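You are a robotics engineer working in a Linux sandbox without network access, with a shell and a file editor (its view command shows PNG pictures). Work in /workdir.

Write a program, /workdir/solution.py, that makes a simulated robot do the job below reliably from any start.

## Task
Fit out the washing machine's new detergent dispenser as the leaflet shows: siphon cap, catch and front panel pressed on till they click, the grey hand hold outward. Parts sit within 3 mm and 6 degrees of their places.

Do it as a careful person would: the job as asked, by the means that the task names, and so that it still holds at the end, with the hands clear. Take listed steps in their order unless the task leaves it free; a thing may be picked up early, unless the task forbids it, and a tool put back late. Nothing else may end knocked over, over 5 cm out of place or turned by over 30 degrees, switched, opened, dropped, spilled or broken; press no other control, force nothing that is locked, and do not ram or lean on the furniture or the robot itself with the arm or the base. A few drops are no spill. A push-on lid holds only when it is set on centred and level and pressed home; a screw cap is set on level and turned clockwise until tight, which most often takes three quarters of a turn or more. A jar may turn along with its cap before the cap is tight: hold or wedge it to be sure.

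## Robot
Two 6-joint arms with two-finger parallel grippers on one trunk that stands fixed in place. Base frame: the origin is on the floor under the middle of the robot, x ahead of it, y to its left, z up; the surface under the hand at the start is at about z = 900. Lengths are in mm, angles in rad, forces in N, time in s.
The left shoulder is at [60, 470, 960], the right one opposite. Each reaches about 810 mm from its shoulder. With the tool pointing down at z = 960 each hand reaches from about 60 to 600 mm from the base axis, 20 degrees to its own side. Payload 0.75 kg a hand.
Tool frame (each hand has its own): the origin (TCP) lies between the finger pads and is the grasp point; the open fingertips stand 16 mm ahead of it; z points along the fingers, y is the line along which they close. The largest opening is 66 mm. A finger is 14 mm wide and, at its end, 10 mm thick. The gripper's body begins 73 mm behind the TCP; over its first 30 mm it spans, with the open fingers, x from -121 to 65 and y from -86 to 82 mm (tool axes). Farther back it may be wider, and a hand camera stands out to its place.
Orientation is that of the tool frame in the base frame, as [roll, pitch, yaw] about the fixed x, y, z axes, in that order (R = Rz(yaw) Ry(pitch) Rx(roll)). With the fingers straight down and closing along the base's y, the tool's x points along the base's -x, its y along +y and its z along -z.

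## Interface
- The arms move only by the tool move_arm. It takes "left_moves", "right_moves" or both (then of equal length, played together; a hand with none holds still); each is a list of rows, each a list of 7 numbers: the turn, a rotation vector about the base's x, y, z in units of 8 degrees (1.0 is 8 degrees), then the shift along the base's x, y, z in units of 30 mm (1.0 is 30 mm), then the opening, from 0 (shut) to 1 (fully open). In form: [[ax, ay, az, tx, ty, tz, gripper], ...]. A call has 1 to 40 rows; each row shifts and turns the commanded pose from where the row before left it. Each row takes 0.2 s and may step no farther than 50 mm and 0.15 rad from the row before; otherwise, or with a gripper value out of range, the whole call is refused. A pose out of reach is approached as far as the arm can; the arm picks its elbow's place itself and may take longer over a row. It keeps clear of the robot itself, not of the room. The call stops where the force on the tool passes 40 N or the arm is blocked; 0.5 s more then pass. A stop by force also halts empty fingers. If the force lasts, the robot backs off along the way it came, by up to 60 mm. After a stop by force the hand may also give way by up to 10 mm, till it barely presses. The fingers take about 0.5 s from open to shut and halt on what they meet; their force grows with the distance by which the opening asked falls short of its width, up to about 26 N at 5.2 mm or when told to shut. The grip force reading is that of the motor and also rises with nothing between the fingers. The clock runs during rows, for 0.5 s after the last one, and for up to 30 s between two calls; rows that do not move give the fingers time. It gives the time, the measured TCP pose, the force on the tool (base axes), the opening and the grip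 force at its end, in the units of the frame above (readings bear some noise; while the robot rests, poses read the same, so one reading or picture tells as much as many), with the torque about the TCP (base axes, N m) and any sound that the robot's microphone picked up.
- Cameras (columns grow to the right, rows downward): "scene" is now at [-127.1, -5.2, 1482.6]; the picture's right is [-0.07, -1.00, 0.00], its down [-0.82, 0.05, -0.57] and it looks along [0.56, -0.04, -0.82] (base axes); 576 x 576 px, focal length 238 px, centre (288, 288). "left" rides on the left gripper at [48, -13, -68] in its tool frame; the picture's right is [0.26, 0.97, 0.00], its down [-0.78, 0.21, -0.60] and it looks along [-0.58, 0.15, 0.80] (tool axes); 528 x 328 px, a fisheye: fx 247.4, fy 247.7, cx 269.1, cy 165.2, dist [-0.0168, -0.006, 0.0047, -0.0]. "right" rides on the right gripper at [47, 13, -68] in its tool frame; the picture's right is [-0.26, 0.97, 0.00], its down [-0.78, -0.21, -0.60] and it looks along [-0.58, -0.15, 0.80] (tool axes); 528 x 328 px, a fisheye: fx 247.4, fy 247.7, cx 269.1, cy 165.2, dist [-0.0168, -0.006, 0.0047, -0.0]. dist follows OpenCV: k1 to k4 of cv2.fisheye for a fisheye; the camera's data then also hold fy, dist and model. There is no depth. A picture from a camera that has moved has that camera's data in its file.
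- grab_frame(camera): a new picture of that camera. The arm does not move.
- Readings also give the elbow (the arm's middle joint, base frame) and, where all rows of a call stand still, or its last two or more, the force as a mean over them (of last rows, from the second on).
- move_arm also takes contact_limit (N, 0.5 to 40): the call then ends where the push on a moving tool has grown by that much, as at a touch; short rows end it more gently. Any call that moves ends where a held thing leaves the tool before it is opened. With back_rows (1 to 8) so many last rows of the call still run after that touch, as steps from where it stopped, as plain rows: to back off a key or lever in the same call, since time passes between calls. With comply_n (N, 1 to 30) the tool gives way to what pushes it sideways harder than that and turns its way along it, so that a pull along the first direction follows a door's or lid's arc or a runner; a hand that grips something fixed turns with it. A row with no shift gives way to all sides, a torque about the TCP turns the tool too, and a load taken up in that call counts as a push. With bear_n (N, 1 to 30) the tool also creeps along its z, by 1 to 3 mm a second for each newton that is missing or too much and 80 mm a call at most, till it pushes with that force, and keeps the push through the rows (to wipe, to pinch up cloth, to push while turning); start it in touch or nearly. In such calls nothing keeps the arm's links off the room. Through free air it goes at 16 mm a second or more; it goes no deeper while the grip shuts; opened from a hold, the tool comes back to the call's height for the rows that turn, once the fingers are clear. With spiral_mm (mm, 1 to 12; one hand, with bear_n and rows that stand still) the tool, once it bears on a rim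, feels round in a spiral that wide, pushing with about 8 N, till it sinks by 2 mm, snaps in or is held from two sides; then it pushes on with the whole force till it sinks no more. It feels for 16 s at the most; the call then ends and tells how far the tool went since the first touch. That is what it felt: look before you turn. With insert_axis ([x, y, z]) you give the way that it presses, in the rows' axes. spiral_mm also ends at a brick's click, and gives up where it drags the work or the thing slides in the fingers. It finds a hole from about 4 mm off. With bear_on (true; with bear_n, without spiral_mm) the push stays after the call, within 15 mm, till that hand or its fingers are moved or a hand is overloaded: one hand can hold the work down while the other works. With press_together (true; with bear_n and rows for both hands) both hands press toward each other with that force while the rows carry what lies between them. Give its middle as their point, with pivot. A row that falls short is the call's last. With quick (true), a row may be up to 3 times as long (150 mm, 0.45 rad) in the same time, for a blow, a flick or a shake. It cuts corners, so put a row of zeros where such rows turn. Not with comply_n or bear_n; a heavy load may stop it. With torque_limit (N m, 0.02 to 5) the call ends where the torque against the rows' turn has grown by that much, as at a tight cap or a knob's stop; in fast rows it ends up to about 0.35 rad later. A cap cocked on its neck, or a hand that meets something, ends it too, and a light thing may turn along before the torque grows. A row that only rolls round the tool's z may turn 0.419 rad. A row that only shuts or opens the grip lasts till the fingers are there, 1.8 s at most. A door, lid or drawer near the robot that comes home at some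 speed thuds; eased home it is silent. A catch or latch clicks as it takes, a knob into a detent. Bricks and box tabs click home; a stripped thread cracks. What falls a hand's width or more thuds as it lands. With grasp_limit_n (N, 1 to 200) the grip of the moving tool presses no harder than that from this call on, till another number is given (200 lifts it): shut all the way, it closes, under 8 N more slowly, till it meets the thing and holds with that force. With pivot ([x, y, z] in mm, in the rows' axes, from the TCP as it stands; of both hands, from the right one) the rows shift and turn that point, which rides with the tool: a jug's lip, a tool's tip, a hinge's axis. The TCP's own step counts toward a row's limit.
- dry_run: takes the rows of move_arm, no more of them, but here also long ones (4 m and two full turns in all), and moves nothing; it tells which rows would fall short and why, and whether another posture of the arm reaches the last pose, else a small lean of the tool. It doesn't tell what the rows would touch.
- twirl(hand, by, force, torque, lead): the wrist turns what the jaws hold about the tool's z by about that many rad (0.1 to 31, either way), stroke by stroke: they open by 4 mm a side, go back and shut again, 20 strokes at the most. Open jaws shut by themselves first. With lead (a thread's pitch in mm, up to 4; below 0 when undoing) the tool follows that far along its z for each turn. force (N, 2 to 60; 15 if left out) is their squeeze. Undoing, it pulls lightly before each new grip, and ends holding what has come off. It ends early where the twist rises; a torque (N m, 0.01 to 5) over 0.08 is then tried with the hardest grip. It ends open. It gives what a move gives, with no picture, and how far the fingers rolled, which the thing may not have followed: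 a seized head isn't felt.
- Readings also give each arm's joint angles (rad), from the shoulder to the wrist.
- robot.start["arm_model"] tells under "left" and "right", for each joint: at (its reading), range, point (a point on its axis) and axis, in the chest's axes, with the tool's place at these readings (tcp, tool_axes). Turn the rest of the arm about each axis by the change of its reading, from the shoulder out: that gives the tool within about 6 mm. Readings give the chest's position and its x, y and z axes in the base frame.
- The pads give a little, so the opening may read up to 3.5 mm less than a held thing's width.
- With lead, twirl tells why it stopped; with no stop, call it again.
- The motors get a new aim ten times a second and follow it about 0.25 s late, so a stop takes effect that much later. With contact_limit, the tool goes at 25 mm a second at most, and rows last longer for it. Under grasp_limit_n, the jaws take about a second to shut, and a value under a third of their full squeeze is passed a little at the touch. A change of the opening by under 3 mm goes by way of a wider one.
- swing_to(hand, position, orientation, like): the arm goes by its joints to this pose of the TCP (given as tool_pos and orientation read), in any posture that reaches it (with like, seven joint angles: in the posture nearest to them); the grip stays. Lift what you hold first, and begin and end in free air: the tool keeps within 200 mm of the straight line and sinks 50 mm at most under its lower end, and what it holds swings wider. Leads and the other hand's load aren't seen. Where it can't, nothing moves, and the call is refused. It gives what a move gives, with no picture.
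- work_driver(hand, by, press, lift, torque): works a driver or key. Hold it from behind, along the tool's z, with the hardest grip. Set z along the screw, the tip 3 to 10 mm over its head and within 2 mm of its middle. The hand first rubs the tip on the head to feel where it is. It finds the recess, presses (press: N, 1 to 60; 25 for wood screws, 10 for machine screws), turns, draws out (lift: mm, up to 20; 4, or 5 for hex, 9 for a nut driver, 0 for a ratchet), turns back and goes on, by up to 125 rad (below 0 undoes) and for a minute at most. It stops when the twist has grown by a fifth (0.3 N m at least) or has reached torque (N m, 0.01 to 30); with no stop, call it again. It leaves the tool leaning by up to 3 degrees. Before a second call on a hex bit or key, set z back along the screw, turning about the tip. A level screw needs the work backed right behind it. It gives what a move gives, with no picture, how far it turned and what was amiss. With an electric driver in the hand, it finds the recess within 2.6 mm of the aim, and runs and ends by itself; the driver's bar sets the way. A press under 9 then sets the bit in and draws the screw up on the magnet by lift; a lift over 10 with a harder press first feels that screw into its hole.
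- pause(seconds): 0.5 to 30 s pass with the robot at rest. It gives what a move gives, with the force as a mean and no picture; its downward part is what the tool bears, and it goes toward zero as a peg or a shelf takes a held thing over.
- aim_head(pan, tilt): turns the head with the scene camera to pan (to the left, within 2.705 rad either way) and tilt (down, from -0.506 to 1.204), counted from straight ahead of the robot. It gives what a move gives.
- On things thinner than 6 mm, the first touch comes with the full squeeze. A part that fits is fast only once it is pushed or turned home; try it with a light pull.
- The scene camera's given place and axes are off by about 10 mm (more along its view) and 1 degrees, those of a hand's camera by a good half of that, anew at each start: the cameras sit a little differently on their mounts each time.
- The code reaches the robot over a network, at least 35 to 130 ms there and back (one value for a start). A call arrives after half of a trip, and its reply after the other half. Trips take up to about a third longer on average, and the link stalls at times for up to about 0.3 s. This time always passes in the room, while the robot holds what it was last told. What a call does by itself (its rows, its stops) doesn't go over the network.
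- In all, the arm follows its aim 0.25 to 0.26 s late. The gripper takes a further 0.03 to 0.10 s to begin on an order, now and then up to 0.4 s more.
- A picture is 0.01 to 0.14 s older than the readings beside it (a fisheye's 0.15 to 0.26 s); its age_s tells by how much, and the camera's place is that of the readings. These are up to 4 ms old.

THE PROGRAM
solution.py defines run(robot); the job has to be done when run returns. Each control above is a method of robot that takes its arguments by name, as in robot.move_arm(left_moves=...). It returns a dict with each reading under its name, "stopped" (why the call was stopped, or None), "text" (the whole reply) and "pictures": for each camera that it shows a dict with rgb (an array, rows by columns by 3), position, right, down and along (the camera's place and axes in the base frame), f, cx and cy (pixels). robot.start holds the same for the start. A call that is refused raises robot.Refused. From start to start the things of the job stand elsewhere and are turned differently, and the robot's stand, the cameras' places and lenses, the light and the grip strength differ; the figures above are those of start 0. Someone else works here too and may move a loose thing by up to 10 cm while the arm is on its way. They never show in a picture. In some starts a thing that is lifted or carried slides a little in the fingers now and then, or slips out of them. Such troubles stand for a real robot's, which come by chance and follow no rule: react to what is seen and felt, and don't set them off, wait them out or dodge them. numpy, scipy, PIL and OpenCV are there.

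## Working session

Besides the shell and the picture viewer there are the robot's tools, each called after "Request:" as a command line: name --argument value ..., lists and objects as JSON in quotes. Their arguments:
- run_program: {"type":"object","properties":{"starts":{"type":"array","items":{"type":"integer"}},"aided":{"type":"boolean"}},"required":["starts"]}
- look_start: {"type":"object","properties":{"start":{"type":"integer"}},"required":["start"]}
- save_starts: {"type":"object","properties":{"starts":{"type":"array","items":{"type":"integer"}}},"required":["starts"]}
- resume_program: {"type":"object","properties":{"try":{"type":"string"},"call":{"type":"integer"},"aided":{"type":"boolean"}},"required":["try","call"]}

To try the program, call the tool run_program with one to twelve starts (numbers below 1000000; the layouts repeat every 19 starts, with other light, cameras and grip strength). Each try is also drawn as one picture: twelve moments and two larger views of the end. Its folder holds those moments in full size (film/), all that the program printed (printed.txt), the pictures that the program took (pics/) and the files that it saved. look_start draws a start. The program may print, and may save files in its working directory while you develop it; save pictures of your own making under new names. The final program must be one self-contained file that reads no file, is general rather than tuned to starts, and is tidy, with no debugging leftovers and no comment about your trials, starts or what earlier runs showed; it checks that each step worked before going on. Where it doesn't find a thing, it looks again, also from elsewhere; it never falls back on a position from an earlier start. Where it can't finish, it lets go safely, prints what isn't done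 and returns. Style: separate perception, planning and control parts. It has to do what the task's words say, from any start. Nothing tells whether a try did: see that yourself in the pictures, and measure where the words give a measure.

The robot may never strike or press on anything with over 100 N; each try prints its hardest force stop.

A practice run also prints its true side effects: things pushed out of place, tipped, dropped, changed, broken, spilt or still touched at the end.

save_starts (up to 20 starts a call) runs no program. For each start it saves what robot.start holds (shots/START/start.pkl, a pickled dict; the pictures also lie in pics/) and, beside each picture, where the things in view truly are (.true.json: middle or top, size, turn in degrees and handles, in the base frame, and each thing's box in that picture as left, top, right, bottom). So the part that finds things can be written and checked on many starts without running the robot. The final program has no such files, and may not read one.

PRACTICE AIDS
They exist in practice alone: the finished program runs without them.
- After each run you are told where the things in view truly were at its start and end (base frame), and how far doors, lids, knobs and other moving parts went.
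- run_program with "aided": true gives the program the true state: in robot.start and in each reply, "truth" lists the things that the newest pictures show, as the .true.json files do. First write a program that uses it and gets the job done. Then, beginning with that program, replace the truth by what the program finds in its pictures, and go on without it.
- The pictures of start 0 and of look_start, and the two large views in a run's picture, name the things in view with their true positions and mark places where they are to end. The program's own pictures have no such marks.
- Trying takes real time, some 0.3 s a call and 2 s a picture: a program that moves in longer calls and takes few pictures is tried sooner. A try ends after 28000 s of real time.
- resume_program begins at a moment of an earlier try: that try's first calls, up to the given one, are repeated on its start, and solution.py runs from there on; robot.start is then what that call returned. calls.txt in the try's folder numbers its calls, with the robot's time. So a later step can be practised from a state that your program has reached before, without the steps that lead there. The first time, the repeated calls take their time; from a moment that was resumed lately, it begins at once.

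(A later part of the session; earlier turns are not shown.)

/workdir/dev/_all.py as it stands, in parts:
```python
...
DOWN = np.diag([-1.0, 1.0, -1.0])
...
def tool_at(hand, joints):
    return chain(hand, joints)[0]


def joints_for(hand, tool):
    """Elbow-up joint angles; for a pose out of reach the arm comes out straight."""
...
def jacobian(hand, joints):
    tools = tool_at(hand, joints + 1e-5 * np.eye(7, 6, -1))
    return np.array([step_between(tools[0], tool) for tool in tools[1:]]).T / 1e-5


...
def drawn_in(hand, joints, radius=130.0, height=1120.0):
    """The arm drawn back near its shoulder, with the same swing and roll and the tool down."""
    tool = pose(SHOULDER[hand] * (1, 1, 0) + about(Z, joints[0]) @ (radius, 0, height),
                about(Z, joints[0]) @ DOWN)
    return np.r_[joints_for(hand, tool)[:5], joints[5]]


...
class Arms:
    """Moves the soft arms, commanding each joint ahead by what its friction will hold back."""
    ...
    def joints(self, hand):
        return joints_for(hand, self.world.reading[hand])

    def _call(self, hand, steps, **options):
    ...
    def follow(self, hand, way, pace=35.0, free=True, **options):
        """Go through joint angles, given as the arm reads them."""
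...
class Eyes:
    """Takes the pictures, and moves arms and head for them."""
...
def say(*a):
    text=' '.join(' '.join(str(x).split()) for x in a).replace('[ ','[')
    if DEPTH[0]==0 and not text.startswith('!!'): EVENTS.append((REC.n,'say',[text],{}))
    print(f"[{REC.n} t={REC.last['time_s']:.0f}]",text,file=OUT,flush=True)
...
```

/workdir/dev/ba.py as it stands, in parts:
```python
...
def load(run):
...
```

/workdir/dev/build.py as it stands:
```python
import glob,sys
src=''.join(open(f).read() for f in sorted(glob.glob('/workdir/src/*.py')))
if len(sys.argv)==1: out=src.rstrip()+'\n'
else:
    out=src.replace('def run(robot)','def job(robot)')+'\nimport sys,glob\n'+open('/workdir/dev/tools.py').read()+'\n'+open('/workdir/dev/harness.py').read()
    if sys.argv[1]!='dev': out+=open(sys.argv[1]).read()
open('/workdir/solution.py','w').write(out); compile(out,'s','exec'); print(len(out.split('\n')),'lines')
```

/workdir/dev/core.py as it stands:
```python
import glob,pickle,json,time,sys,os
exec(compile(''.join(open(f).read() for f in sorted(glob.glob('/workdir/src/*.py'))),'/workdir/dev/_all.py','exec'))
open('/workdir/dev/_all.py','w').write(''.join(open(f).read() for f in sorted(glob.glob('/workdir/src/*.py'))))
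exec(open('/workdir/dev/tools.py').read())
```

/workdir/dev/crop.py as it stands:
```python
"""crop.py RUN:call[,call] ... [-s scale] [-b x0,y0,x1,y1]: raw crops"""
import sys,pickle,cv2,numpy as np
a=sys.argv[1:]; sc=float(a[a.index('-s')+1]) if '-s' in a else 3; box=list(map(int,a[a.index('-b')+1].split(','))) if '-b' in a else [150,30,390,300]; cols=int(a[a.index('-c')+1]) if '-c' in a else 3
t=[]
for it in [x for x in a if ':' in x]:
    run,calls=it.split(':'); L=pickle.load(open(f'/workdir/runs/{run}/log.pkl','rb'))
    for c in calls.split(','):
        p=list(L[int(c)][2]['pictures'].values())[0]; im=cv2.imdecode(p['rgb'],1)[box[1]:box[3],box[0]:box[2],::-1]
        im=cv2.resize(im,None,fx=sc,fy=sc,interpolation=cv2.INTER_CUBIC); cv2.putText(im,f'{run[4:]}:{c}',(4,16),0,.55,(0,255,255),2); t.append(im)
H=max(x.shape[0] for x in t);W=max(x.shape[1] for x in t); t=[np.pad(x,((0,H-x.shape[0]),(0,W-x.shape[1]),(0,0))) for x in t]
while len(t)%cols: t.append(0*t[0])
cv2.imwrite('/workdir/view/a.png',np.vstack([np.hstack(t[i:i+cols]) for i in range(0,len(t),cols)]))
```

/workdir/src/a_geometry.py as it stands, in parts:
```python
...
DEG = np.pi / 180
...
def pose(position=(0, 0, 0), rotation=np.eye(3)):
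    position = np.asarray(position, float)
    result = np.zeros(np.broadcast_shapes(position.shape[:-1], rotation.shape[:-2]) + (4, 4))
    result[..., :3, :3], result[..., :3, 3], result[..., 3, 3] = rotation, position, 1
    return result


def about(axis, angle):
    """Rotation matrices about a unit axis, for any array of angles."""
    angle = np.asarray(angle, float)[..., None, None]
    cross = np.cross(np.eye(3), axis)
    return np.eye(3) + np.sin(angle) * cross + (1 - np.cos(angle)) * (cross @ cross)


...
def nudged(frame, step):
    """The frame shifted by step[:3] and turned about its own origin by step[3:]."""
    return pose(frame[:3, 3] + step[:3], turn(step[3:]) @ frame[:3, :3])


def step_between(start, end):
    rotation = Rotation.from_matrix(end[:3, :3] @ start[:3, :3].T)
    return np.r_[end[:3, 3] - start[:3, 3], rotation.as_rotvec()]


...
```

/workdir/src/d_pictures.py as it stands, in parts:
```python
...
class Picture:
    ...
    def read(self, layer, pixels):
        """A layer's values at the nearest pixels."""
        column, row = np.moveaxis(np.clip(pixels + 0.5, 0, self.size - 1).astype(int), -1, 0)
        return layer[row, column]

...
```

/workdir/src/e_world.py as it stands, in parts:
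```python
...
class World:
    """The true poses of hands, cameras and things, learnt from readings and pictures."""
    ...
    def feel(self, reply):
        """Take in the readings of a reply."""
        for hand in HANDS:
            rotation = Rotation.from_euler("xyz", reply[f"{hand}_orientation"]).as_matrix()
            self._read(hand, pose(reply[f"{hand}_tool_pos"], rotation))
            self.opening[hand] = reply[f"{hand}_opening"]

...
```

```bash
cd /workdir; sed -n '/MOVE flap/,$p' runs/012_start1/log.txt | cut -c1-200
```

```text
[76 t=154] MOVE flap right fits [33. -40.5] 0 lean 0
[80 t=166] see r flap ok q=0.88 s=1 n=89 d=202 err [3.6 -0.8 -0.2 -0.4]
[82 t=168] see r flap ok q=0.88 s=2 n=94 d=165 err [3.8 -0.9 -0.3 -0.3]
[88 t=174] see r flap ok q=0.88 s=1 n=88 d=137 err [3.9 -1. -0.3 -0.2]
[89 t=176] closed 8.9 32.7
[91 t=178] see r flap ok q=0.86 s=0 n=102 d=136 err [3.6 -1.9 -0.2 0.5]
[93 t=185] see r dispe ok q=0.95 s=3 n=426 d=202 err [4.5 1.3 0.1 -0.5]
[93 t=185] see r flap ok q=0.72 s=0 n=101 d=136 err [2. -0.9 -1.6 -0.1] rel [-2.5 -2.2 -1.7 0.4]
[95 t=187] see r dispe ok q=0.94 s=1 n=416 d=189 err [4.4 1.1 0.1 -0.6]
[95 t=187] see r flap ok q=0.75 s=1 n=101 d=136 err [3.6 0.8 -2.1 -0.5] rel [-0.9 -0.4 -2.2 0. ]
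[95 t=187] miss [2. 0.8 0.8]
[97 t=189] see r dispe ok q=0.94 s=0 n=392 d=180 err [4.4 1.1 0.1 -0.6]
[97 t=189] see r flap ok q=0.76 s=0 n=101 d=136 err [3.6 1.1 -1.4 -0.6] rel [-0.8 -0. -1.5 0. ]
[97 t=189] miss [2. 0.5 0.2]
[101 t=192] see r dispe ok q=0.94 s=0 n=383 d=176 err [4.4 1.1 0.1 -0.6]
[101 t=192] see r flap ok q=0.76 s=0 n=101 d=136 err [3.3 1.2 -1.6 0.2] rel [-1.1 0.1 -1.8 0.7]
[101 t=192] miss [1.9 -1.8 0.6]
[107 t=199] see r dispe ok q=0.94 s=0 n=398 d=180 err [4.3 1. 0.1 -0.6]
[107 t=199] see r flap ok q=0.73 s=1 n=101 d=136 err [4.1 0.9 -1.3 0. ] rel [-0.2 -0.1 -1.5 0.6]
[107 t=199] miss [2.8 1.5 0.6]
[112 t=204] see r dispe ok q=0.95 s=0 n=387 d=179 err [4.3 0.9 0.1 -0.6]
[112 t=204] see r flap ok q=0.75 s=1 n=102 d=136 err [4.2 1. -1. -0.2] rel [-0. 0.1 -1.1 0.4]
[112 t=204] miss [1.8 0.9 0.9]
[112 t=204] aligned [0.1 1.8 45.9 0.5 -0.4 -0.6] F [11.5 11.9 1. ] 8.9
[113 t=206] rise 43 [-0.2 0.8 43.5 0.2 0.5 -0.1] F [11.8 13. 4.3] 8.9
[114 t=208] rise 40 [0.6 -0.7 39.2 -0.2 -0.2 -0.1] F [-0.3 0.6 5.3] 8.9
[115 t=209] rise 35 [-0.5 0.2 34.9 -0.1 -0. 0.2] F [2.3 2.3 5.9] 8.9
[116 t=209] see r dispe ok q=0.93 s=1 n=359 d=168 err [4.4 1. 0.1 -0.6]
[116 t=209] see r flap ok q=0.70 s=1 n=94 d=136 err [3.6 0.4 -0.7 -0.4] rel [-0.7 -0.6 -0.9 0.2]
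[116 t=209] seen [-0.3 1. 35.2 -0.1 -0.1 0.2] F [2.3 2.3 5.9] 8.9
[117 t=212] rise 4 [-0.1 -0.6 3.5 -0.2 -0.2 0.2] F [1. 1.9 5.8] 8.9
[118 t=213] rise -2 [0.6 -0.2 -1.6 0. -0.3 -0.1] F [0.4 2.7 11.2] 8.9
[119 t=214] push 4 [0.7 -0.3 -1.6 0. -0.3 -0.1] F [-0.2 1.2 7.6] 8.9
[120 t=216] eased [0.8 -0.4 -1.4 -0.1 -0.3 0.1] F [-0.2 1.7 -1.7] 8.9
[121 t=216] see r dispe ok q=0.88 s=2 n=319 d=132 err [3.7 0.1 0.1 -0.5]
[121 t=216] see r flap ok q=0.62 s=0 n=52 d=136 err [2.2 0.5 -1.4 -0.7] rel [-1.5 0.4 -1.5 -0.2]
[121 t=216] seen [0.5 -0.9 -1.4 -1. -0.8 -0.2] F [-0.2 1.7 -1.7] 8.9
[124 t=220] see r dispe ok q=0.94 s=0 n=342 d=162 err [4.1 1.1 0.1 -0.4]
[124 t=220] see r flap ok q=0.87 s=0 n=72 d=163 err [2.7 0.5 -0.7 -0.5] rel [-1.4 -0.6 -0.9 -0.1]
[124 t=220] SEATED flap [0.5 0.2 -0.8 -0.1 -0. -0.1]
[124 t=220] MOVE siphon cap right fits [81. 13.4] 30 lean 0
[127 t=231] see r sipho ok q=0.75 s=1 n=91 d=198 err [3.6 -1.8 0.1 0. ]
[129 t=232] see r sipho ok q=0.75 s=3 n=104 d=157 err [3.5 -1.6 0.1 0. ]
[137 t=242] see r sipho ok q=0.75 s=0 n=104 d=128 err [3.5 -1.5 0.2 0. ]
[138 t=243] closed 17.4 33.8
[140 t=245] see r sipho ok q=0.70 s=1 n=85 d=127 err [3. -0.8 0.8 0. ]
[142 t=254] see r dispe ok q=0.84 s=1 n=426 d=228 err [4.3 0.3 0.1 -0.4]
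[142 t=254] see r sipho ok q=0.60 s=1 n=87 d=127 err [4.6 -0.8 2. 0. ] rel [0.3 -1.1 2. 0.4]
[148 t=260] see r dispe ok q=0.87 s=0 n=392 d=211 err [4.3 0.3 0. -0.4]
[148 t=260] see r sipho ok q=0.57 s=1 n=87 d=127 err [5. -1. 1.9 0. ] rel [0.6 -1.4 1.9 0.4]
[148 t=260] miss [1.1 0.7 0.8]
[154 t=266] see r dispe ok q=0.87 s=0 n=370 d=202 err [4.3 0.3 0. -0.4]
[154 t=266] see r sipho ok q=0.56 s=1 n=86 d=127 err [5. -1.3 1.8 0. ] rel [0.6 -1.6 1.8 0.4]
[154 t=266] miss [0.1 -1.4 0.8]
[154 t=266] aligned [0. 0.1 34.6 0.2 -0.7 0.5] F [-8.2 -6.6 -2.8] 17.4
[155 t=268] rise 33 [0.6 1. 33.9 0.2 0.2 -0.6] F [11.9 11.9 2.6] 17.4
[156 t=270] rise 30 [0. 0. 30.2 -0.1 0.1 0.2] F [0.9 -1. 9.6] 17.4
[157 t=272] rise 25 [0.6 0.2 22.5 -0.3 -0.2 -0.1] F [2.1 0.9 5.7] 17.4
[158 t=272] see r dispe ok q=0.88 s=0 n=335 d=195 err [4.3 -0.7 0. -0.4]
[158 t=272] see r sipho ok q=0.51 s=1 n=86 d=127 err [4.3 -2.2 2.2 0. ] rel [0. -1.5 2.1 0.4]
[158 t=272] seen [1. 1.4 23. -0.6 -0.7 -0.2] F [2.1 0.9 5.7] 17.4
[159 t=273] rise 4 [0.2 -1. 4.7 0. 0.2 0.3] F [11.6 9.6 2. ] 17.4
[160 t=275] !! None ['heard: snap']
[160 t=275] rise -2 [0.1 -0.3 2.6 0.4 0.1 0. ] F [4.3 3.8 18.4] 17.4
[161 t=276] push 5 [0.1 -0.4 2.6 0.4 0.3 0. ] F [11.2 9.9 17.9] 17.4
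[162 t=278] push 10 [0.2 -0.4 2.5 0.7 0.5 0. ] F [5.5 6.2 22.6] 17.5
[163 t=279] push 15 [0.6 -0.3 1.3 0.7 0.5 -0.1] F [11.5 10.4 32.9] 17.5
[164 t=280] !! stopped in row 3 (right hand): the force on the tool passed its limit at 41 N (the readings are from after the stop); the commanded pose is now the measured one ['stops so far: 1, the h
[164 t=280] push 20 [0.2 -0.5 -0.3 0.8 0.5 -0.1] F [5.6 6.1 5.5] 17.5
[165 t=281] !! None ['stops so far: 1, the hardest at 41 N']
[165 t=281] eased [0.2 -0.6 -0.2 0.8 0.5 -0.1] F [5.2 6.3 5.8] 17.5
[166 t=281] see r dispe ok q=0.92 s=1 n=344 d=179 err [5.2 -0.6 0. -0.4]
[166 t=281] see r sipho ok q=0.53 s=8 n=87 d=126 err [6.2 -1.8 1.2 0. ] rel [1. -1.3 1.2 0.4]
[166 t=281] seen [0.7 1.4 2.1 0.7 0.2 0.1] F [5.2 6.3 5.8] 17.5
[167 t=284] !! None ['stops so far: 1, the hardest at 41 N']
[168 t=286] !! None ['stops so far: 1, the hardest at 41 N']
[169 t=286] see r dispe ok q=0.88 s=3 n=384 d=198 err [4.8 -0.6 0. 0.2]
[169 t=286] see r sipho ok q=0.66 s=2 n=103 d=151 err [4.9 -0.9 1.4 0. ] rel [0.1 -0.3 1.4 -0.2]
[169 t=286] SEATED siphon cap [0.7 1. 2.3 0.6 -0.2 0. ]
[169 t=286] MOVE cover right fits [-32. 13.1] 180 lean 12
[170 t=288] !! None ['stops so far: 1, the hardest at 41 N']
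[171 t=294] !! None ['stops so far: 1, the hardest at 41 N']
[172 t=294] see r cover NO q=0.05 s=2 n=173 d=168 err [-36.3 64.6 0.1 0.4]
Traceback (most recent call last):
  File "solution.py", line 1881, in run
    try: job(REC)
         ~~~^^^^^
  File "solution.py", line 1894, in job
    hands.carry_out(m)
    ~~~~~~~~~~~~~~~^^^
  File "solution.py", line 1677, in carry_out
    self.take(move)
    ~~~~~~~~~^^^^^^
  File "solution.py", line 1690, in take
    self.eyes.confirm(hand, kind)
    ~~~~~~~~~~~~~~~~~^^^^^^^^^^^^
  File "solution.py", line 1646, in confirm
    raise Setback(f"the {kind} is not where it was")
<run_path>.Setback: the cover is not where it was
```

```bash
cd /workdir; python3 dev/replay.py 012_start1 -p 137,140,154,169 -s 4.5 -b 200,80,340,220 -c 4 >/dev/null; cp view/a.png view/b.png; python3 dev/crop.py 012_start1:137,140,154,169 -s 4.5 -b 200,80,340,220 -c 4; python3 -c "
import cv2,numpy as np
a=cv2.imread('/workdir/view/a.png');b=cv2.imread('/workdir/view/b.png');w=min(a.shape[1],b.shape[1]);im=np.vstack([a[:,:w],b[:,:w]]);cv2.imwrite('/workdir/view/a.png',cv2.resize(im,None,fx=.7,fy=.7,interpolation=cv2.INTER_AREA))"
```

```text
(no output)
```

View /workdir/view/a.png

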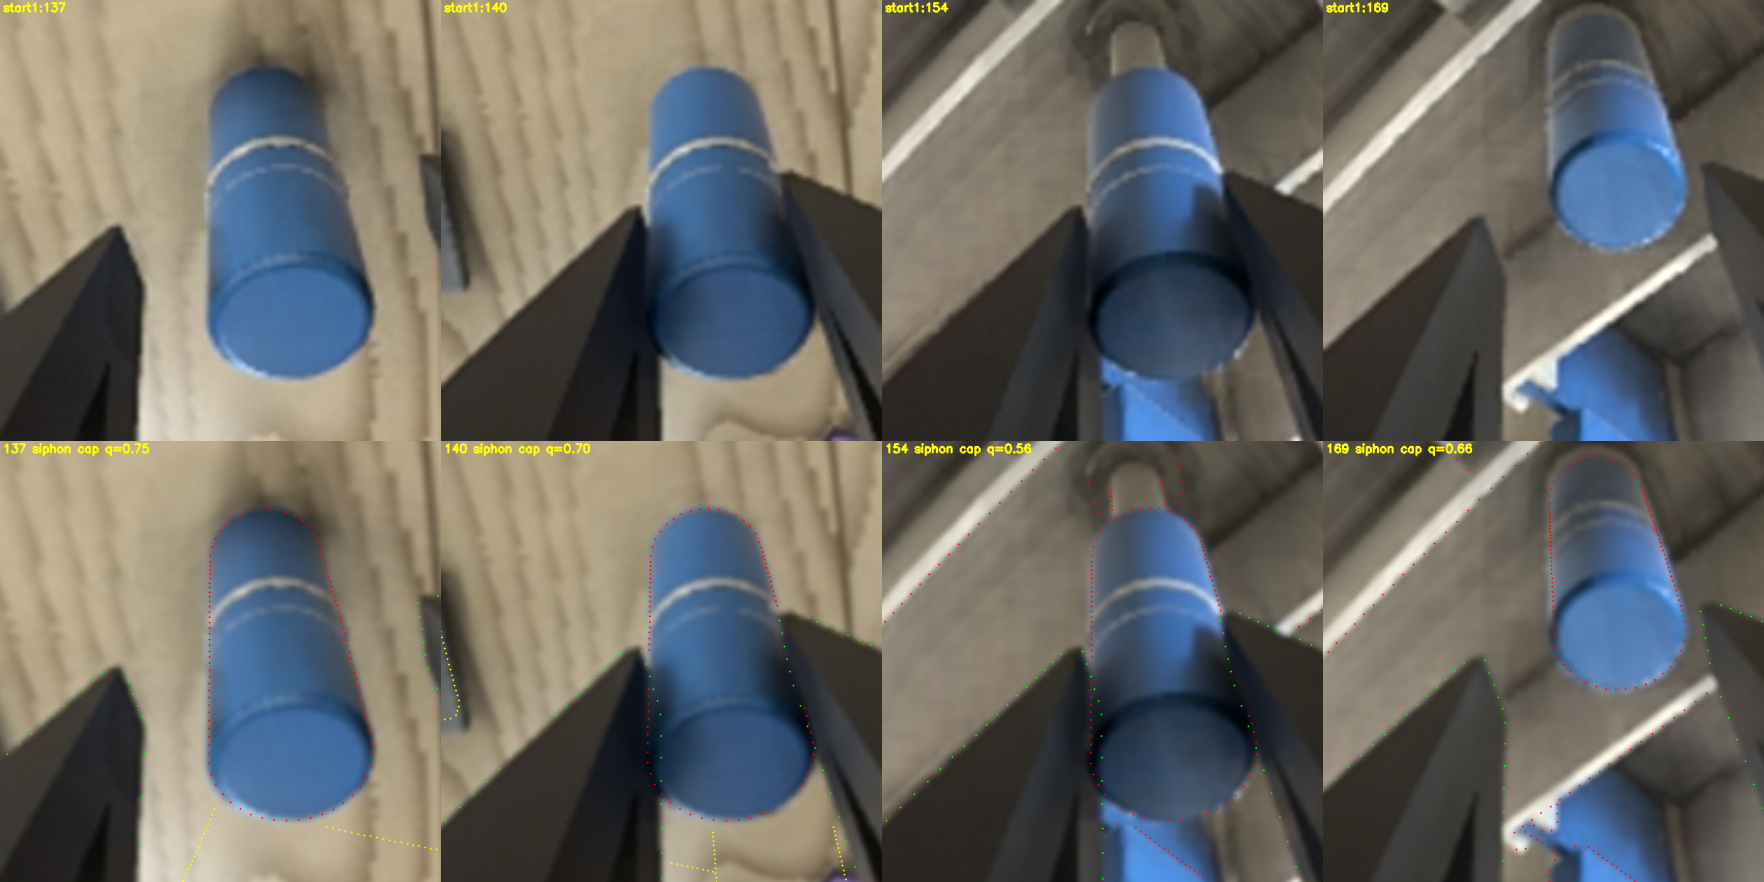

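```bash
cd /workdir; cat > dev/f1.py <<'EOF'
exec(open('/workdir/dev/core.py').read())
run,hand,a,b=sys.argv[1],sys.argv[2],int(sys.argv[3]),int(sys.argv[4])
L=pickle.load(open(f'/workdir/runs/{run}/log.pkl','rb'))
def rd(r): return pose(r[f'{hand}_tool_pos'],Rotation.from_euler('xyz',r[f'{hand}_orientation']).as_matrix())
cmd=rd(L[0][2]); q=joints_for(hand,cmd); c=q
print(list(L[1][2].keys()))
np.set_printoptions(precision=1)
for n,(name,k,r) in enumerate(L):
    if name!='move_arm' or f'{hand}_moves' not in k: continue
    for row in k[f'{hand}_moves']: cmd=nudged(cmd,np.r_[np.array(row[3:6])*30,np.array(row[:3])*8*DEG])
    q2,c2=joints_for(hand,rd(r)),joints_for(hand,cmd)
    if a<=n<=b: print(n,len(k[f'{hand}_moves']),'dc',(c2-c)*1e3,'dq',(q2-q)*1e3,'lead',(c2-q2)*1e3, np.round(q2[1:3],2))
    q,c=q2,c2
    if r['stopped']: cmd=rd(r)
EOF
python3 dev/f1.py 012_start1 right 83 163 | sed 's/  */ /g'
```

```text
['stopped', 'text', 'time_s', 'left_tool_pos', 'left_orientation', 'left_contact_force', 'left_torque', 'left_opening', 'left_gripper_force', 'left_joint angles', 'left_elbow', 'right_tool_pos', 'right_orientation', 'right_contact_force', 'right_torque', 'right_opening', 'right_gripper_force', 'right_joint angles', 'right_elbow', "left joints allow a turn about the tool's z of", 'chest position', 'chest axes', 'head pan, tilt', 'truth', 'pictures']
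83 3 dc [ 3.9 10.4 27.5 -7.9 -36.1 -15.5] dq [ 6.3 9.1 33.8 -11. -40.4 -6.6] lead [ 3.5 15. -0.4 -4.6 -2.1 0.1] [-0. 1.8]
84 2 dc [ -7.7 0.6 -18.3 7.7 15.1 18. ] dq [-6.1 2.2 -3. 3. 4.8 7.1] lead [ 2. 13.3 -15.7 0.1 8.2 11. ] [-0. 1.8]
85 3 dc [ 10.6 -37.5 -4.2 -6.5 1.7 -15. ] dq [ 7.6 -7.3 -9.9 -0.4 11.4 -4.2] lead [ 4.9 -16.8 -10.1 -5.9 -1.5 0.1] [-0. 1.8]
86 3 dc [ -8.8 39.8 14.6 -0.1 -16.2 15.9] dq [ -3.6 3.2 7.2 -2.2 -13.7 11.9] lead [-0.3 19.8 -2.6 -3.9 -4. 4.1] [-0. 1.8]
87 4 dc [ 7.7 20.3 44.3 7.7 -62. -19.8] dq [ -1.2 21.4 41.9 7.4 -59.7 -20.7] lead [ 8.6 18.6 -0.2 -3.6 -6.3 4.9] [0. 1.9]
89 3 dc [0. 0. 0. 0. 0. 0.] dq [ 1.4 2.5 0.1 -0.6 0.2 -0.5] lead [ 7.2 16.1 -0.3 -3. -6.5 5.4] [0. 1.9]
90 8 dc [ -0. -61.4 -89. 0.1 115.2 -0.3] dq [ 1.6 -27.2 -79.2 0.9 108. 0.4] lead [ 5.7 -18.1 -10.1 -3.7 0.7 4.7] [-0. 1.8]
92 29 dc [ 431.8 266. -446.6 -13.5 208.4 -2882.9] dq [ 433.5 258.4 -473.5 -14.8 245.6 -2877.1] lead [ 3.9 -10.6 16.8 -2.5 -36.5 -1.1] [0.2 1.3]
94 3 dc [ -15.3 -67. 113.2 16.8 -124.5 -19.4] dq [ -6.9 -29.9 93.9 7.7 -109.2 -13.4] lead [ -4.5 -47.7 36.1 6.6 -51.9 -7. ] [0.2 1.4]
96 2 dc [ -3.1 -2.9 36.1 5.3 -38.2 -2.2] dq [ -4. -8.2 42.4 5.2 -44.3 -4.7] lead [ -3.7 -42.4 29.8 6.6 -45.8 -4.5] [0.2 1.5]
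98 2 dc [ 6.7 1.8 2.4 2.7 -3. 13.2] dq [ 0. -0.7 2.3 5.6 -3.4 6.5] lead [ 3. -39.9 29.8 3.8 -45.3 2.2] [0.2 1.5]
99 3 dc [ -0.3 38.4 -0.7 -7.8 10.7 -18.9] dq [ 1. 3.8 2.3 -4.5 2. -10.6] lead [ 1.7 -5.3 26.8 0.6 -36.6 -6.1] [0.2 1.5]
100 2 dc [ -6.8 -0.2 -14.2 7.4 -10.5 16.5] dq [-4.5 4. -2.6 7.7 -4. 4.6] lead [ -0.6 -9.4 15.2 0.2 -43.2 5.8] [0.2 1.5]
102 3 dc [ 10.5 -40.5 13.3 -12.2 0. 2.1] dq [ 7.5 -4.6 -2.9 -10.5 -0.5 8.6] lead [ 2.4 -45.4 31.4 -1.5 -42.6 -0.7] [0.2 1.5]
103 2 dc [ -9. -0.7 2.6 7.7 11.2 -18.7] dq [ -3.9 -3.2 4.1 1.7 3.3 -13.1] lead [ -2.7 -42.9 29.9 4.4 -34.7 -6.3] [0.2 1.5]
104 3 dc [ 7.7 37.6 -0.4 0.6 -11. 18.5] dq [2.1 6.4 0.7 1.1 2. 9.9] lead [ 2.9 -11.7 28.8 3.9 -47.7 2.3] [0.2 1.5]
105 4 dc [ -7.7 -38.8 -12.1 -0.6 -2.3 -16.4] dq [-1.2 -2.8 -3.1 0.9 -5.4 -9.3] lead [ -3.6 -47.7 19.9 2.4 -44.6 -4.8] [0.2 1.5]
106 2 dc [ 0.3 -0.7 13.1 -6.1 11.6 18.2] dq [-3.6 -7.2 5.7 -1.2 7.1 9.6] lead [ 0.3 -41.3 27.3 -2.5 -40.1 3.8] [0.2 1.5]
108 3 dc [ 5.8 44. -20.5 13. -3.8 -21. ] dq [ 5.3 12.7 -10.7 7.9 -1.4 -14.6] lead [ 0.9 -9.9 17.5 2.6 -42.5 -2.6] [0.2 1.5]
109 3 dc [-10.5 -37.7 0.7 -6.8 14.5 18.6] dq [-7.2 -1.3 -0.1 -2.3 12.7 10.1] lead [ -2.4 -46.3 18.3 -1.8 -40.7 6. ] [0.2 1.5]
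110 2 dc [ 8.6 -0.6 0.6 6.8 -14.3 -16.3] dq [ 2.4 -1.4 -1.3 3. -7.8 -11.9] lead [ 3.8 -45.4 20.2 1.9 -47.3 1.6] [0.2 1.5]
111 2 dc [-0.1 0.7 12.1 -7.4 11.2 20. ] dq [ 3.9 -1.3 2.4 -9.1 1.2 19.7] lead [ -0.1 -43.5 29.8 3.7 -37.3 1.9] [0.2 1.5]
113 2 dc [-12.1 3.9 3.1 16. -11.4 -27.4] dq [ -9. -0.8 9. 14.8 -10.7 -18.7] lead [ -3.2 -38.8 23.9 4.8 -37.9 -6.9] [0.2 1.5]
114 6 dc [ 8.9 41.2 3.9 -8. 0.1 15.3] dq [ 2.7 9. 1.8 -2.2 3.4 2.8] lead [ 3. -6.6 26.1 -0.9 -41.3 5.6] [0.2 1.5]
115 3 dc [ 0. 0.2 13.5 -0.6 -18.6 -14.1] dq [ 0.2 2.9 10.3 -0.2 -17.4 -4.1] lead [ 2.9 -9.2 29.3 -1.3 -42.5 -4.4] [0.2 1.5]
117 10 dc [ 1.2 24.6 73.4 0.1 -93.8 13. ] dq [ 0.7 23.9 72.8 -0.1 -90.4 -0.3] lead [ 3.3 -8.5 29.8 -1.2 -45.9 8.9] [0.2 1.6]
118 3 dc [ -8.3 5.5 12.8 -0.3 -17.6 0.3] dq [ 0.7 2.1 14.4 -4.3 -17.8 6.4] lead [ -5.7 -5.1 28.2 2.7 -45.7 2.8] [0.2 1.6]
119 2 dc [ 5.3 6. 0.7 -1.4 9.5 -3.3] dq [ 0. -0.5 0.7 0. -0.2 0. ] lead [ -0.5 1.3 28.2 1.4 -36. -0.5] [0.2 1.6]
120 3 dc [ 0. -23.7 -8.5 1.3 0.3 0. ] dq [-0.8 0.5 -1.4 1.5 2.3 -3.2] lead [ 0.4 -22.9 21.1 1.2 -38. 2.7] [0.2 1.6]
122 3 dc [0. 0. 0. 0. 0. 0.] dq [-1.1 -1. 0.8 -0.7 1. -0.9] lead [ 1.5 -21.9 20.3 1.9 -39. 3.6] [0.2 1.6]
123 8 dc [ 0. -39.8 -84.7 -0.1 107.6 0.4] dq [ -0. -21.5 -72. 0.5 100. 0.6] lead [ 1.5 -40.1 7.7 1.3 -31.4 3.5] [0.2 1.5]
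125 3 dc [0. 0. 0. 0. 0. 0.] dq [ 0.7 -1.8 -3.5 -1.5 4. 0. ] lead [ 0.8 -38.3 11.2 2.8 -35.4 3.5] [0.2 1.5]
126 38 dc [-486.5 76.8 -169.5 -7.7 110.6 4219.6] dq [-479.8 30.6 -153.6 -17.9 84.4 4222.8] lead [-5.9 7.9 -4.7 13. -9.2 0.3] [0.3 1.3]
128 3 dc [ -2.9 19.9 127.9 17.2 -136. -26.1] dq [ 0.5 19.6 117.4 9.8 -130.7 -13. ] lead [ -9.3 8.2 5.7 20.4 -14.4 -12.9] [0.3 1.5]
130 3 dc [ -2.2 4.7 31.5 9.3 -37.4 2.1] dq [ 0. -0.7 43.8 10.7 -46.7 1.4] lead [-11.5 13.6 -6.6 18.9 -5.1 -12.2] [0.3 1.5]
131 2 dc [ -2.4 5.1 -22.3 -0.3 19.6 0.5] dq [-5.1 1.4 -9.9 0.3 9.4 0. ] lead [ -8.8 17.2 -19. 18.3 5.1 -11.7] [0.3 1.5]
132 5 dc [ 8.2 19.5 53.9 -0.6 -67.8 0.2] dq [ 4.8 25.3 33. 0.2 -52.1 3.6] lead [ -5.4 11.4 1.8 17.5 -10.6 -15.2] [0.3 1.5]
133 3 dc [ -9.2 -38.3 4.6 -6. -2.3 -2.8] dq [-3.9 -3.8 9.8 -8.1 -7.5 -1.9] lead [-10.7 -23.1 -3.4 19.6 -5.4 -16.1] [0.3 1.5]
134 2 dc [ 7.6 0.4 -14.2 10.6 12.9 -1. ] dq [ 2.9 -0.4 -5.9 9.2 10.9 -3.4] lead [ -6. -22.3 -11.7 21. -3.4 -13.7] [0.3 1.5]
135 4 dc [ -8.5 36. 13.8 -7.9 -14.6 15.4] dq [-5.8 4.1 0.1 -1.1 -7.3 8.4] lead [ -8.7 9.7 2. 14.1 -10.7 -6.6] [0.3 1.5]
136 3 dc [ 9.6 -38.1 -0.1 -1.3 10.7 -18.4] dq [ 5.7 -1.3 1.2 -3.8 4.9 -10.3] lead [ -4.7 -27.1 0.7 16.7 -4.9 -14.6] [0.3 1.5]
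138 3 dc [0. 0. 0. 0. 0. 0.] dq [ 0.2 -0.8 0.2 0. 0.7 -4.8] lead [ -4.9 -26.3 0.5 16.7 -5.6 -9.8] [0.3 1.5]
139 7 dc [ 0. -23.2 -87.1 -0. 99.7 0.2] dq [ 0.2 -17.7 -82.6 -1.3 103.9 0. ] lead [ -5.1 -31.7 -3.9 17.9 -9.8 -9.7] [0.3 1.4]
141 36 dc [ 319.9 -54.6 -50. -7.3 98.7 -3847.2] dq [ 305.9 -45.3 -78.9 21.8 127.2 -3858.9] lead [ 8.9 -41. 24.9 -11.2 -38.2 2. ] [0.2 1.4]
143 5 dc [ 5.3 -2.8 79.4 -20.6 -86.1 21.1] dq [ 8.9 -0.1 69.9 -25.1 -77.4 13.7] lead [ 5.3 -43.8 34.5 -6.7 -46.9 9.4] [0.2 1.4]
144 2 dc [ 0.6 -3.9 10. -2.7 -9.5 -0.5] dq [ 0.8 -1.8 10.6 -0.8 -7. 0.8] lead [ 5.1 -45.9 33.9 -8.7 -49.5 8.1] [0.2 1.4]
145 2 dc [ -0. -2.7 2.7 -0. -4.8 -13.6] dq [ 1. -0.9 0.2 -1.9 -0.1 -2.8] lead [ 4. -47.8 36.4 -6.8 -54.2 -2.7] [0.2 1.4]
146 2 dc [-7.6 0. -0. -0.9 0. 15.1] dq [-5.1 -2.8 2.3 -1.3 -4.4 8. ] lead [ 1.6 -45. 34.2 -6.4 -49.8 4.4] [0.2 1.4]
147 2 dc [ 9.9 -0.2 0.9 0. -1.5 -18.4] dq [ 6.1 -1.8 2.5 -1. -3.3 -14.8] lead [ 5.4 -43.4 32.5 -5.4 -48.1 0.8] [0.2 1.4]
149 2 dc [ -0.2 1.6 30.3 6.5 -36. 19.8] dq [ -0.2 -1.1 31.2 5.3 -35.6 12.8] lead [ 5.4 -40.7 31.6 -4.3 -48.4 7.7] [0.2 1.5]
150 3 dc [ -9.8 38.3 -13.3 -8.9 0.4 -16.8] dq [ -7.3 1.5 -1. -4.3 -7.6 -13.8] lead [ 2.9 -3.9 19.3 -8.8 -40.4 4.7] [0.2 1.5]
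151 2 dc [10.9 1.3 -0.7 0.2 15.9 20.9] dq [ 7.7 5.1 0.7 -1.7 16.3 15.1] lead [ 6.1 -7.6 18. -7. -40.8 10.6] [0.2 1.5]
152 3 dc [ -8.3 -38.1 -0.3 7.1 -15.3 -17.4] dq [ -3.8 -7.7 -0.6 3.7 -13.9 -4.4] lead [ 1.5 -38.1 18.4 -3.6 -42.1 -2.5] [0.2 1.5]
153 3 dc [ 8.4 39.3 -0.2 -7.5 14.7 -0.4] dq [ 6. 7.8 -0.6 -4.6 9.3 -5.3] lead [ 3.9 -6.6 18.7 -6.5 -36.7 2.4] [0.2 1.5]
155 4 dc [-14.6 -31.7 13. 16.4 -13. 11. ] dq [-11.2 0. 1.8 10.9 -7.2 7.2] lead [ 0.4 -38.3 30. -1. -42.6 6.2] [0.2 1.5]
156 6 dc [ 8.7 40. 6.5 0.1 -6.8 -20. ] dq [ 1. 5.1 5.1 2.4 -4.8 -14.4] lead [ 8.1 -3.4 31.3 -3.2 -44.7 0.6] [0.2 1.5]
157 3 dc [ 0.1 3. 12.5 -6.3 -15.4 14.2] dq [ 0.3 9.2 12.4 -2.7 -15.2 7.4] lead [ 8. -9.6 31.4 -6.8 -44.8 7.4] [0.2 1.5]
159 3 dc [ -0.5 -25.3 57.3 8.2 -74.8 -15.2] dq [ 0.6 -1.1 63.4 4.8 -77.8 -8.6] lead [ 6.9 -33.9 25.3 -3.3 -41.8 0.8] [0.2 1.6]
160 7 dc [ 0.5 41.3 12.4 -6.6 -17.3 14.7] dq [ 2.5 0.1 7. -6. -11.8 8.8] lead [ 4.9 7.3 30.7 -4. -47.3 6.7] [0.2 1.6]
161 2 dc [-1.6 -0.1 4.9 -1.4 9.6 -4.8] dq [-1.3 -1.1 1.7 2.7 -1.6 -2. ] lead [ 4.5 8.4 33.9 -8.1 -36. 3.8] [0.2 1.6]
162 3 dc [-1.3 18.9 9.2 1. -0.6 -2. ] dq [ 0.2 -4.7 7.3 -0.9 -8.3 0.3] lead [ 3.1 32. 35.8 -6.2 -28.3 1.6] [0.2 1.6]
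163 3 dc [ 0.2 11.9 13.9 -2. -6.7 0.3] dq [-0.8 0.4 3.6 -0. -4. 1.1] lead [ 4.1 43.5 46.2 -8.2 -31. 0.8] [0.2 1.6]
```

```bash
cd /workdir; cat > dev/job6.py <<'EOF'
def job(robot):
    world=World(robot.start); arms=Arms(robot,world); eyes=Eyes(robot,world,arms); rng=np.random.default_rng(1)
    hand='right'; F=np.array([2.6,17.5,5.4,1.8,2.7,3.7])*1e-3; out={}
    j=arms.joints(hand); arms.follow(hand,[drawn_in(hand,j)])
    q0=joints_for(hand,pose((400,-250,1060),about(Z,0.5)@DOWN)); arms.follow(hand,[q0]); arms.follow(hand,[q0]); sag=arms.sag[hand].copy()
    def send(aims,rest=1):
        tools=[arms.command[hand]]+[tool_at(hand,a) for a in aims]
        arms._call(hand,[step_between(a,b) for a,b in zip(tools,tools[1:])]+[np.zeros(6)]*rest)
    for mode in ('fast','slow5','slow12','dither','back'):
        R=[]
        for i in range(18):
            now=arms.joints(hand); goal=q0+rng.uniform(-6,6,6)*1e-3; s=np.sign(goal-now); c=joints_for(hand,arms.command[hand])
            if mode=='dither':
                amp=np.linspace(1.8,0,13)[:-1,None]*F*np.array([1,1,-1,-1]*3)[:,None]; s=0*s
                send([goal+sag+a for a in amp]+[goal+sag])
            elif mode=='back':
                s=np.array([1,1,1,1,-1,1.]); aim=goal+sag+s*F; far=goal+sag-s*(F+np.array([5,8,20,5,25,5])*1e-3)
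                send([far,far,*np.linspace(far,aim,8)[1:]])
            else:
                aim=goal+sag+s*F; send(np.linspace(c,aim,{'fast':2,'slow5':6,'slow12':13}[mode])[1:])
            e1=arms.joints(hand)-goal; world.feel(robot.pause(seconds=1.0)); e2=arms.joints(hand)-goal
            R.append((s,goal-now,e1,e2,jacobian(hand,goal)[:3]@e2))
        out[mode]=R
        s,d,e1,e2,x=[np.array(a) for a in zip(*R)]
        say(mode,'sd',e1.std(0)*1e3,'later',e2.std(0)*1e3,'creep',(e2-e1).std(0)*1e3,'over',(e2*s).mean(0)*1e3,'mean',e2.mean(0)*1e3,'xyz sd',x.std(0))
    pickle.dump(out,open('out.pkl','wb'))
EOF
python3 dev/build.py dev/job6.py
```

```text
1911 lines
```

Request:
run_program --starts '[1]' --aided true

```text
start 1: the program ran to its end; ended at 368 s after 183 calls; force stops 0; side effects: none; picture: runs/013_start1/film.png
truly, at the start (base frame, mm): white detergent dispenser middle [417.0, 104.0, 925.0], turned -45.0 degrees; blue liquid flap middle [366.0, -316.0, 936.0], turned -99.0 degrees; purple softener cover middle [423.0, -107.0, 914.0], turned 11.0 degrees; blue siphon cap middle [461.0, -296.0, 926.0], turned -82.0 degrees; green release catch middle [428.0, -482.0, 911.0], turned 95.0 degrees; dispenser front panel middle [418.0, -173.0, 934.0], turned -87.0 degrees; flap stand middle [366.0, -316.0, 911.0], turned -99.0 degrees; oven mode dial middle [249.0, -360.0, 798.0], turned to 0.0 degrees (shut 0.0, open 270.0); floor spray bottle head middle [639.0, 167.0, 1036.0], turned -78.0 degrees; floor spray bottle trigger middle [632.0, 197.0, 1114.0], turned to -0.0 degrees (shut 0.0, open 20.0); floor spray bottle middle [640.0, 160.0, 1003.0], turned -78.0 degrees; top drawer middle [506.0, 35.0, 772.0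], slid to 0.0 (shut 0.0, open 475.0); sponge middle [630.0, -370.0, 916.0]
truly, at the end (base frame, mm): white detergent dispenser middle [417.0, 104.0, 925.0], turned -45.0 degrees; blue liquid flap middle [366.0, -316.0, 936.0], turned -99.0 degrees; purple softener cover middle [423.0, -107.0, 914.0], turned 11.0 degrees; blue siphon cap middle [461.0, -296.0, 926.0], turned -82.0 degrees; green release catch middle [428.0, -482.0, 911.0], turned 95.0 degrees; dispenser front panel middle [418.0, -173.0, 934.0], turned -87.0 degrees; flap stand middle [366.0, -316.0, 911.0], turned -99.0 degrees; sponge middle [630.0, -370.0, 916.0]; oven mode dial middle [249.0, -360.0, 798.0], turned to 0.0 degrees (shut 0.0, open 270.0); microfibre cloth middle [700.0, -130.0, 906.0]; floor spray bottle head middle [639.0, 167.0, 1036.0], turned -78.0 degrees; floor spray bottle trigger middle [632.0, 197.0, 1114.0], turned to -0.0 degrees (shut 0.0, open 20.0); floor spray bottle middle [640.0, 160.0, 1003.0], turned -78.0 degrees; top drawer middle [506.0, 35.0, 772.0], slid to 0.0 (shut 0.0, open 475.0)
truly, parts that move: oven mode dial turns from 0 (shut) to 270 (open) degrees: 0 at the start, 0 to 0 on the way, 0 at the end; floor spray bottle trigger turns from 0 (shut) to 20 (open) degrees: -0 at the start, -0 to -0 on the way, -0 at the end; top drawer slides from 0 (shut) to 475 (open) mm: 0 at the start, 0 to 0 on the way, 0 at the end
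cpu 2
```

```bash
cd /workdir; cat runs/013_start1/log.txt
```

```text
[39 t=53] fast sd [1.3 1.9 3.2 1.7 3. 2.5] later [1.3 2. 3.4 1.5 3.1 2.5] creep [0.5 0.7 1.7 0.4 1.6 0.5] over [-0.3 0.4 -0.7 0.1 -0.6 0.8] mean [0.8 -0.4 2.6 1.3 -2.1 -0.3] xyz sd [0.6 0.6 0.8]
[75 t=115] slow5 sd [1.3 1.7 3.3 1.8 2.9 2.6] later [1.3 1.3 3.5 1.8 2.8 2.8] creep [0.2 1.2 1.3 0.2 0.9 0.5] over [0.9 0.1 2. 0.8 0.2 1.1] mean [-0.4 -0.6 1.9 0.8 -0.1 -0.8] xyz sd [0.6 0.5 1.1]
[111 t=202] slow12 sd [2.5 2.3 3.3 1.6 3.1 3.1] later [2.5 2.4 3.7 1.7 3. 3. ] creep [0.3 0.9 1.1 0.7 1.3 0.3] over [-0.7 0.7 0.7 0.2 1. 1.1] mean [2.6 -1.6 3.3 -0.5 0.2 -1. ] xyz sd [0.8 0.9 1. ]
[147 t=292] dither sd [1.2 3.7 2.9 1.5 2.7 2.8] later [1.2 3.6 2.5 1.5 2.3 2.7] creep [0.2 0.5 0.8 0.1 1.1 0.5] over [0. 0. 0. 0. 0. 0.] mean [6.1 -7.6 6.6 -2. 4.5 -0.9] xyz sd [0.6 0.8 1.1]
[183 t=368] back sd [1.1 1.9 3. 1. 2.5 2.7] later [1. 2. 3.1 0.9 2.8 2.7] creep [0.2 0.7 1.1 0.3 1.2 0.2] over [6.4 -8.1 9. -2.4 -3.5 -0.3] mean [6.4 -8.1 9. -2.4 3.5 -0.3] xyz sd [0.4 0.5 0.7]
```

```bash
cd /workdir; cat > /tmp/a.py <<'EOF'
exec(open('/workdir/dev/core.py').read())
L=pickle.load(open(f'/workdir/runs/013_start1/log.pkl','rb')); hand='right'
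def rd(r): return pose(r[f'{hand}_tool_pos'],Rotation.from_euler('xyz',r[f'{hand}_orientation']).as_matrix())
D=[];E=[];Q=[]
for n,(name,k,r) in enumerate(L[5:]):
    q=np.array(r['right_joint angles']); p=joints_for(hand,rd(r)); q6=np.delete(q,2)
    if n<2: print(q,p,r['right_tool_pos'],r['right_orientation'])
    Q.append(np.r_[q6,p])
Q=np.array(Q); 
for j in range(6):
    s=np.sign(np.corrcoef(Q[:,j],Q[:,6+j])[0,1]); print(j,s,(Q[:,6+j]-s*Q[:,j]).mean(),(Q[:,6+j]-s*Q[:,j]).std()*1e3)
sg=np.array([np.sign(np.corrcoef(Q[:,j],Q[:,6+j])[0,1]) for j in range(6)]); qq=Q[:,:6]*sg; qq+=(Q[:,6:]-qq).mean(0)
S=np.array([step_between(tool_at(hand,a),tool_at(hand,b)) for a,b in zip(qq,Q[:,6:])]); print(S.std(0)*[1,1,1,1e3,1e3,1e3])
O=pickle.load(open('/workdir/runs/013_start1/out.pkl','rb')); i=0
for mode,R in O.items():
    e=[]
    for r in R:
        n=5+2*i; i+=1; goal=Q[n-5,6:]-r[3]; e.append(qq[n-5]-goal)
    e=np.array(e); print(mode,e.std(0)*1e3,(e@jacobian(hand,goal)[:3].T).std(0),'over',(e*np.array([r[0] for r in R])).mean(0)*1e3)
print(L[5][2]['text'])
EOF
python3 /tmp/a.py
```

```text
[0.57 0.16 0.   1.37 0.01 1.62 0.07] [0.57 0.16 1.37 0.01 1.62 0.08] [400.6, -248.3, 1059.1] [3.136, -0.004, -2.643]
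[ 0.58  0.15  0.    1.38 -0.01  1.61  0.07] [ 0.58  0.15  1.38 -0.01  1.61  0.07] [399.1, -249.8, 1060.3] [-3.135, 0.0, -2.634]
0 1.0 8.621968513074609e-05 0.6084073911866177
1 1.0 -0.0019985065487655496 0.8428206541025417
2 1.0 0.0014342603595844218 1.0054884461522635
3 1.0 7.039120904059892e-05 0.8606775946013977
4 1.0 -0.0004433923764111139 0.9426457728949267
5 1.0 0.0007386675540588787 1.0177902425389262
[0.2  0.22 0.32 0.92 1.08 0.97]
fast [1.54 2.07 3.38 1.51 2.84 2.29] [0.65 0.68 0.89] over [-0.49  0.33 -0.27 -0.32 -0.44  0.7 ]
slow5 [1.49 1.6  3.54 1.95 2.74 2.5 ] [0.69 0.53 1.16] over [0.83 0.52 1.89 0.81 0.06 1.13]
slow12 [2.45 2.4  3.78 1.55 3.1  2.86] [0.79 0.88 1.06] over [-0.53  0.64  0.92  0.32  1.06  1.44]
dither [1.29 3.7  2.85 1.37 2.04 2.24] [0.71 0.85 1.11] over [0. 0. 0. 0. 0. 0.]
back [1.18 1.83 2.76 1.14 2.27 2.53] [0.46 0.41 0.67] over [ 6.37 -8.11  9.13 -2.18 -3.56 -0.17]
time_s: 9.0
left_tool_pos: [284.7, 56.6, 1119.4]
left_orientation: [3.128, -0.005, 3.14]
left_contact_force: [4.4, -7.4, 5.0]
left_mean force: [4.28, -7.74, 5.72]
left_torque: [0.2, 0.2, -0.02]
left_opening: 65.9
left_gripper_force: 0.1
left_joint angles: [1.073, 0.531, 0.0, 0.59, 0.0, 2.035, 1.07]
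left_elbow: [156.3, 290.9, 1186.6]
right_tool_pos: [400.6, -248.3, 1059.1]
right_orientation: [3.136, -0.004, -2.643]
right_contact_force: [13.2, 9.1, 4.6]
right_mean force: [13.8, 9.86, 4.79]
right_torque: [-0.16, 0.29, -0.02]
right_opening: 66.1
right_gripper_force: 0.0
right_joint angles: [0.574, 0.162, 0.0, 1.367, 0.007, 1.616, 0.075]
right_elbow: [150.7, -411.6, 1248.0]
chest position: [0.1, -0.1, 960.2]
chest axes: [[1.0, 0.0, 0.0], [0.0, 1.0, 0.0], [0.0, 0.0, 1.0]]
head pan, tilt: [-0.222, 0.691]
```

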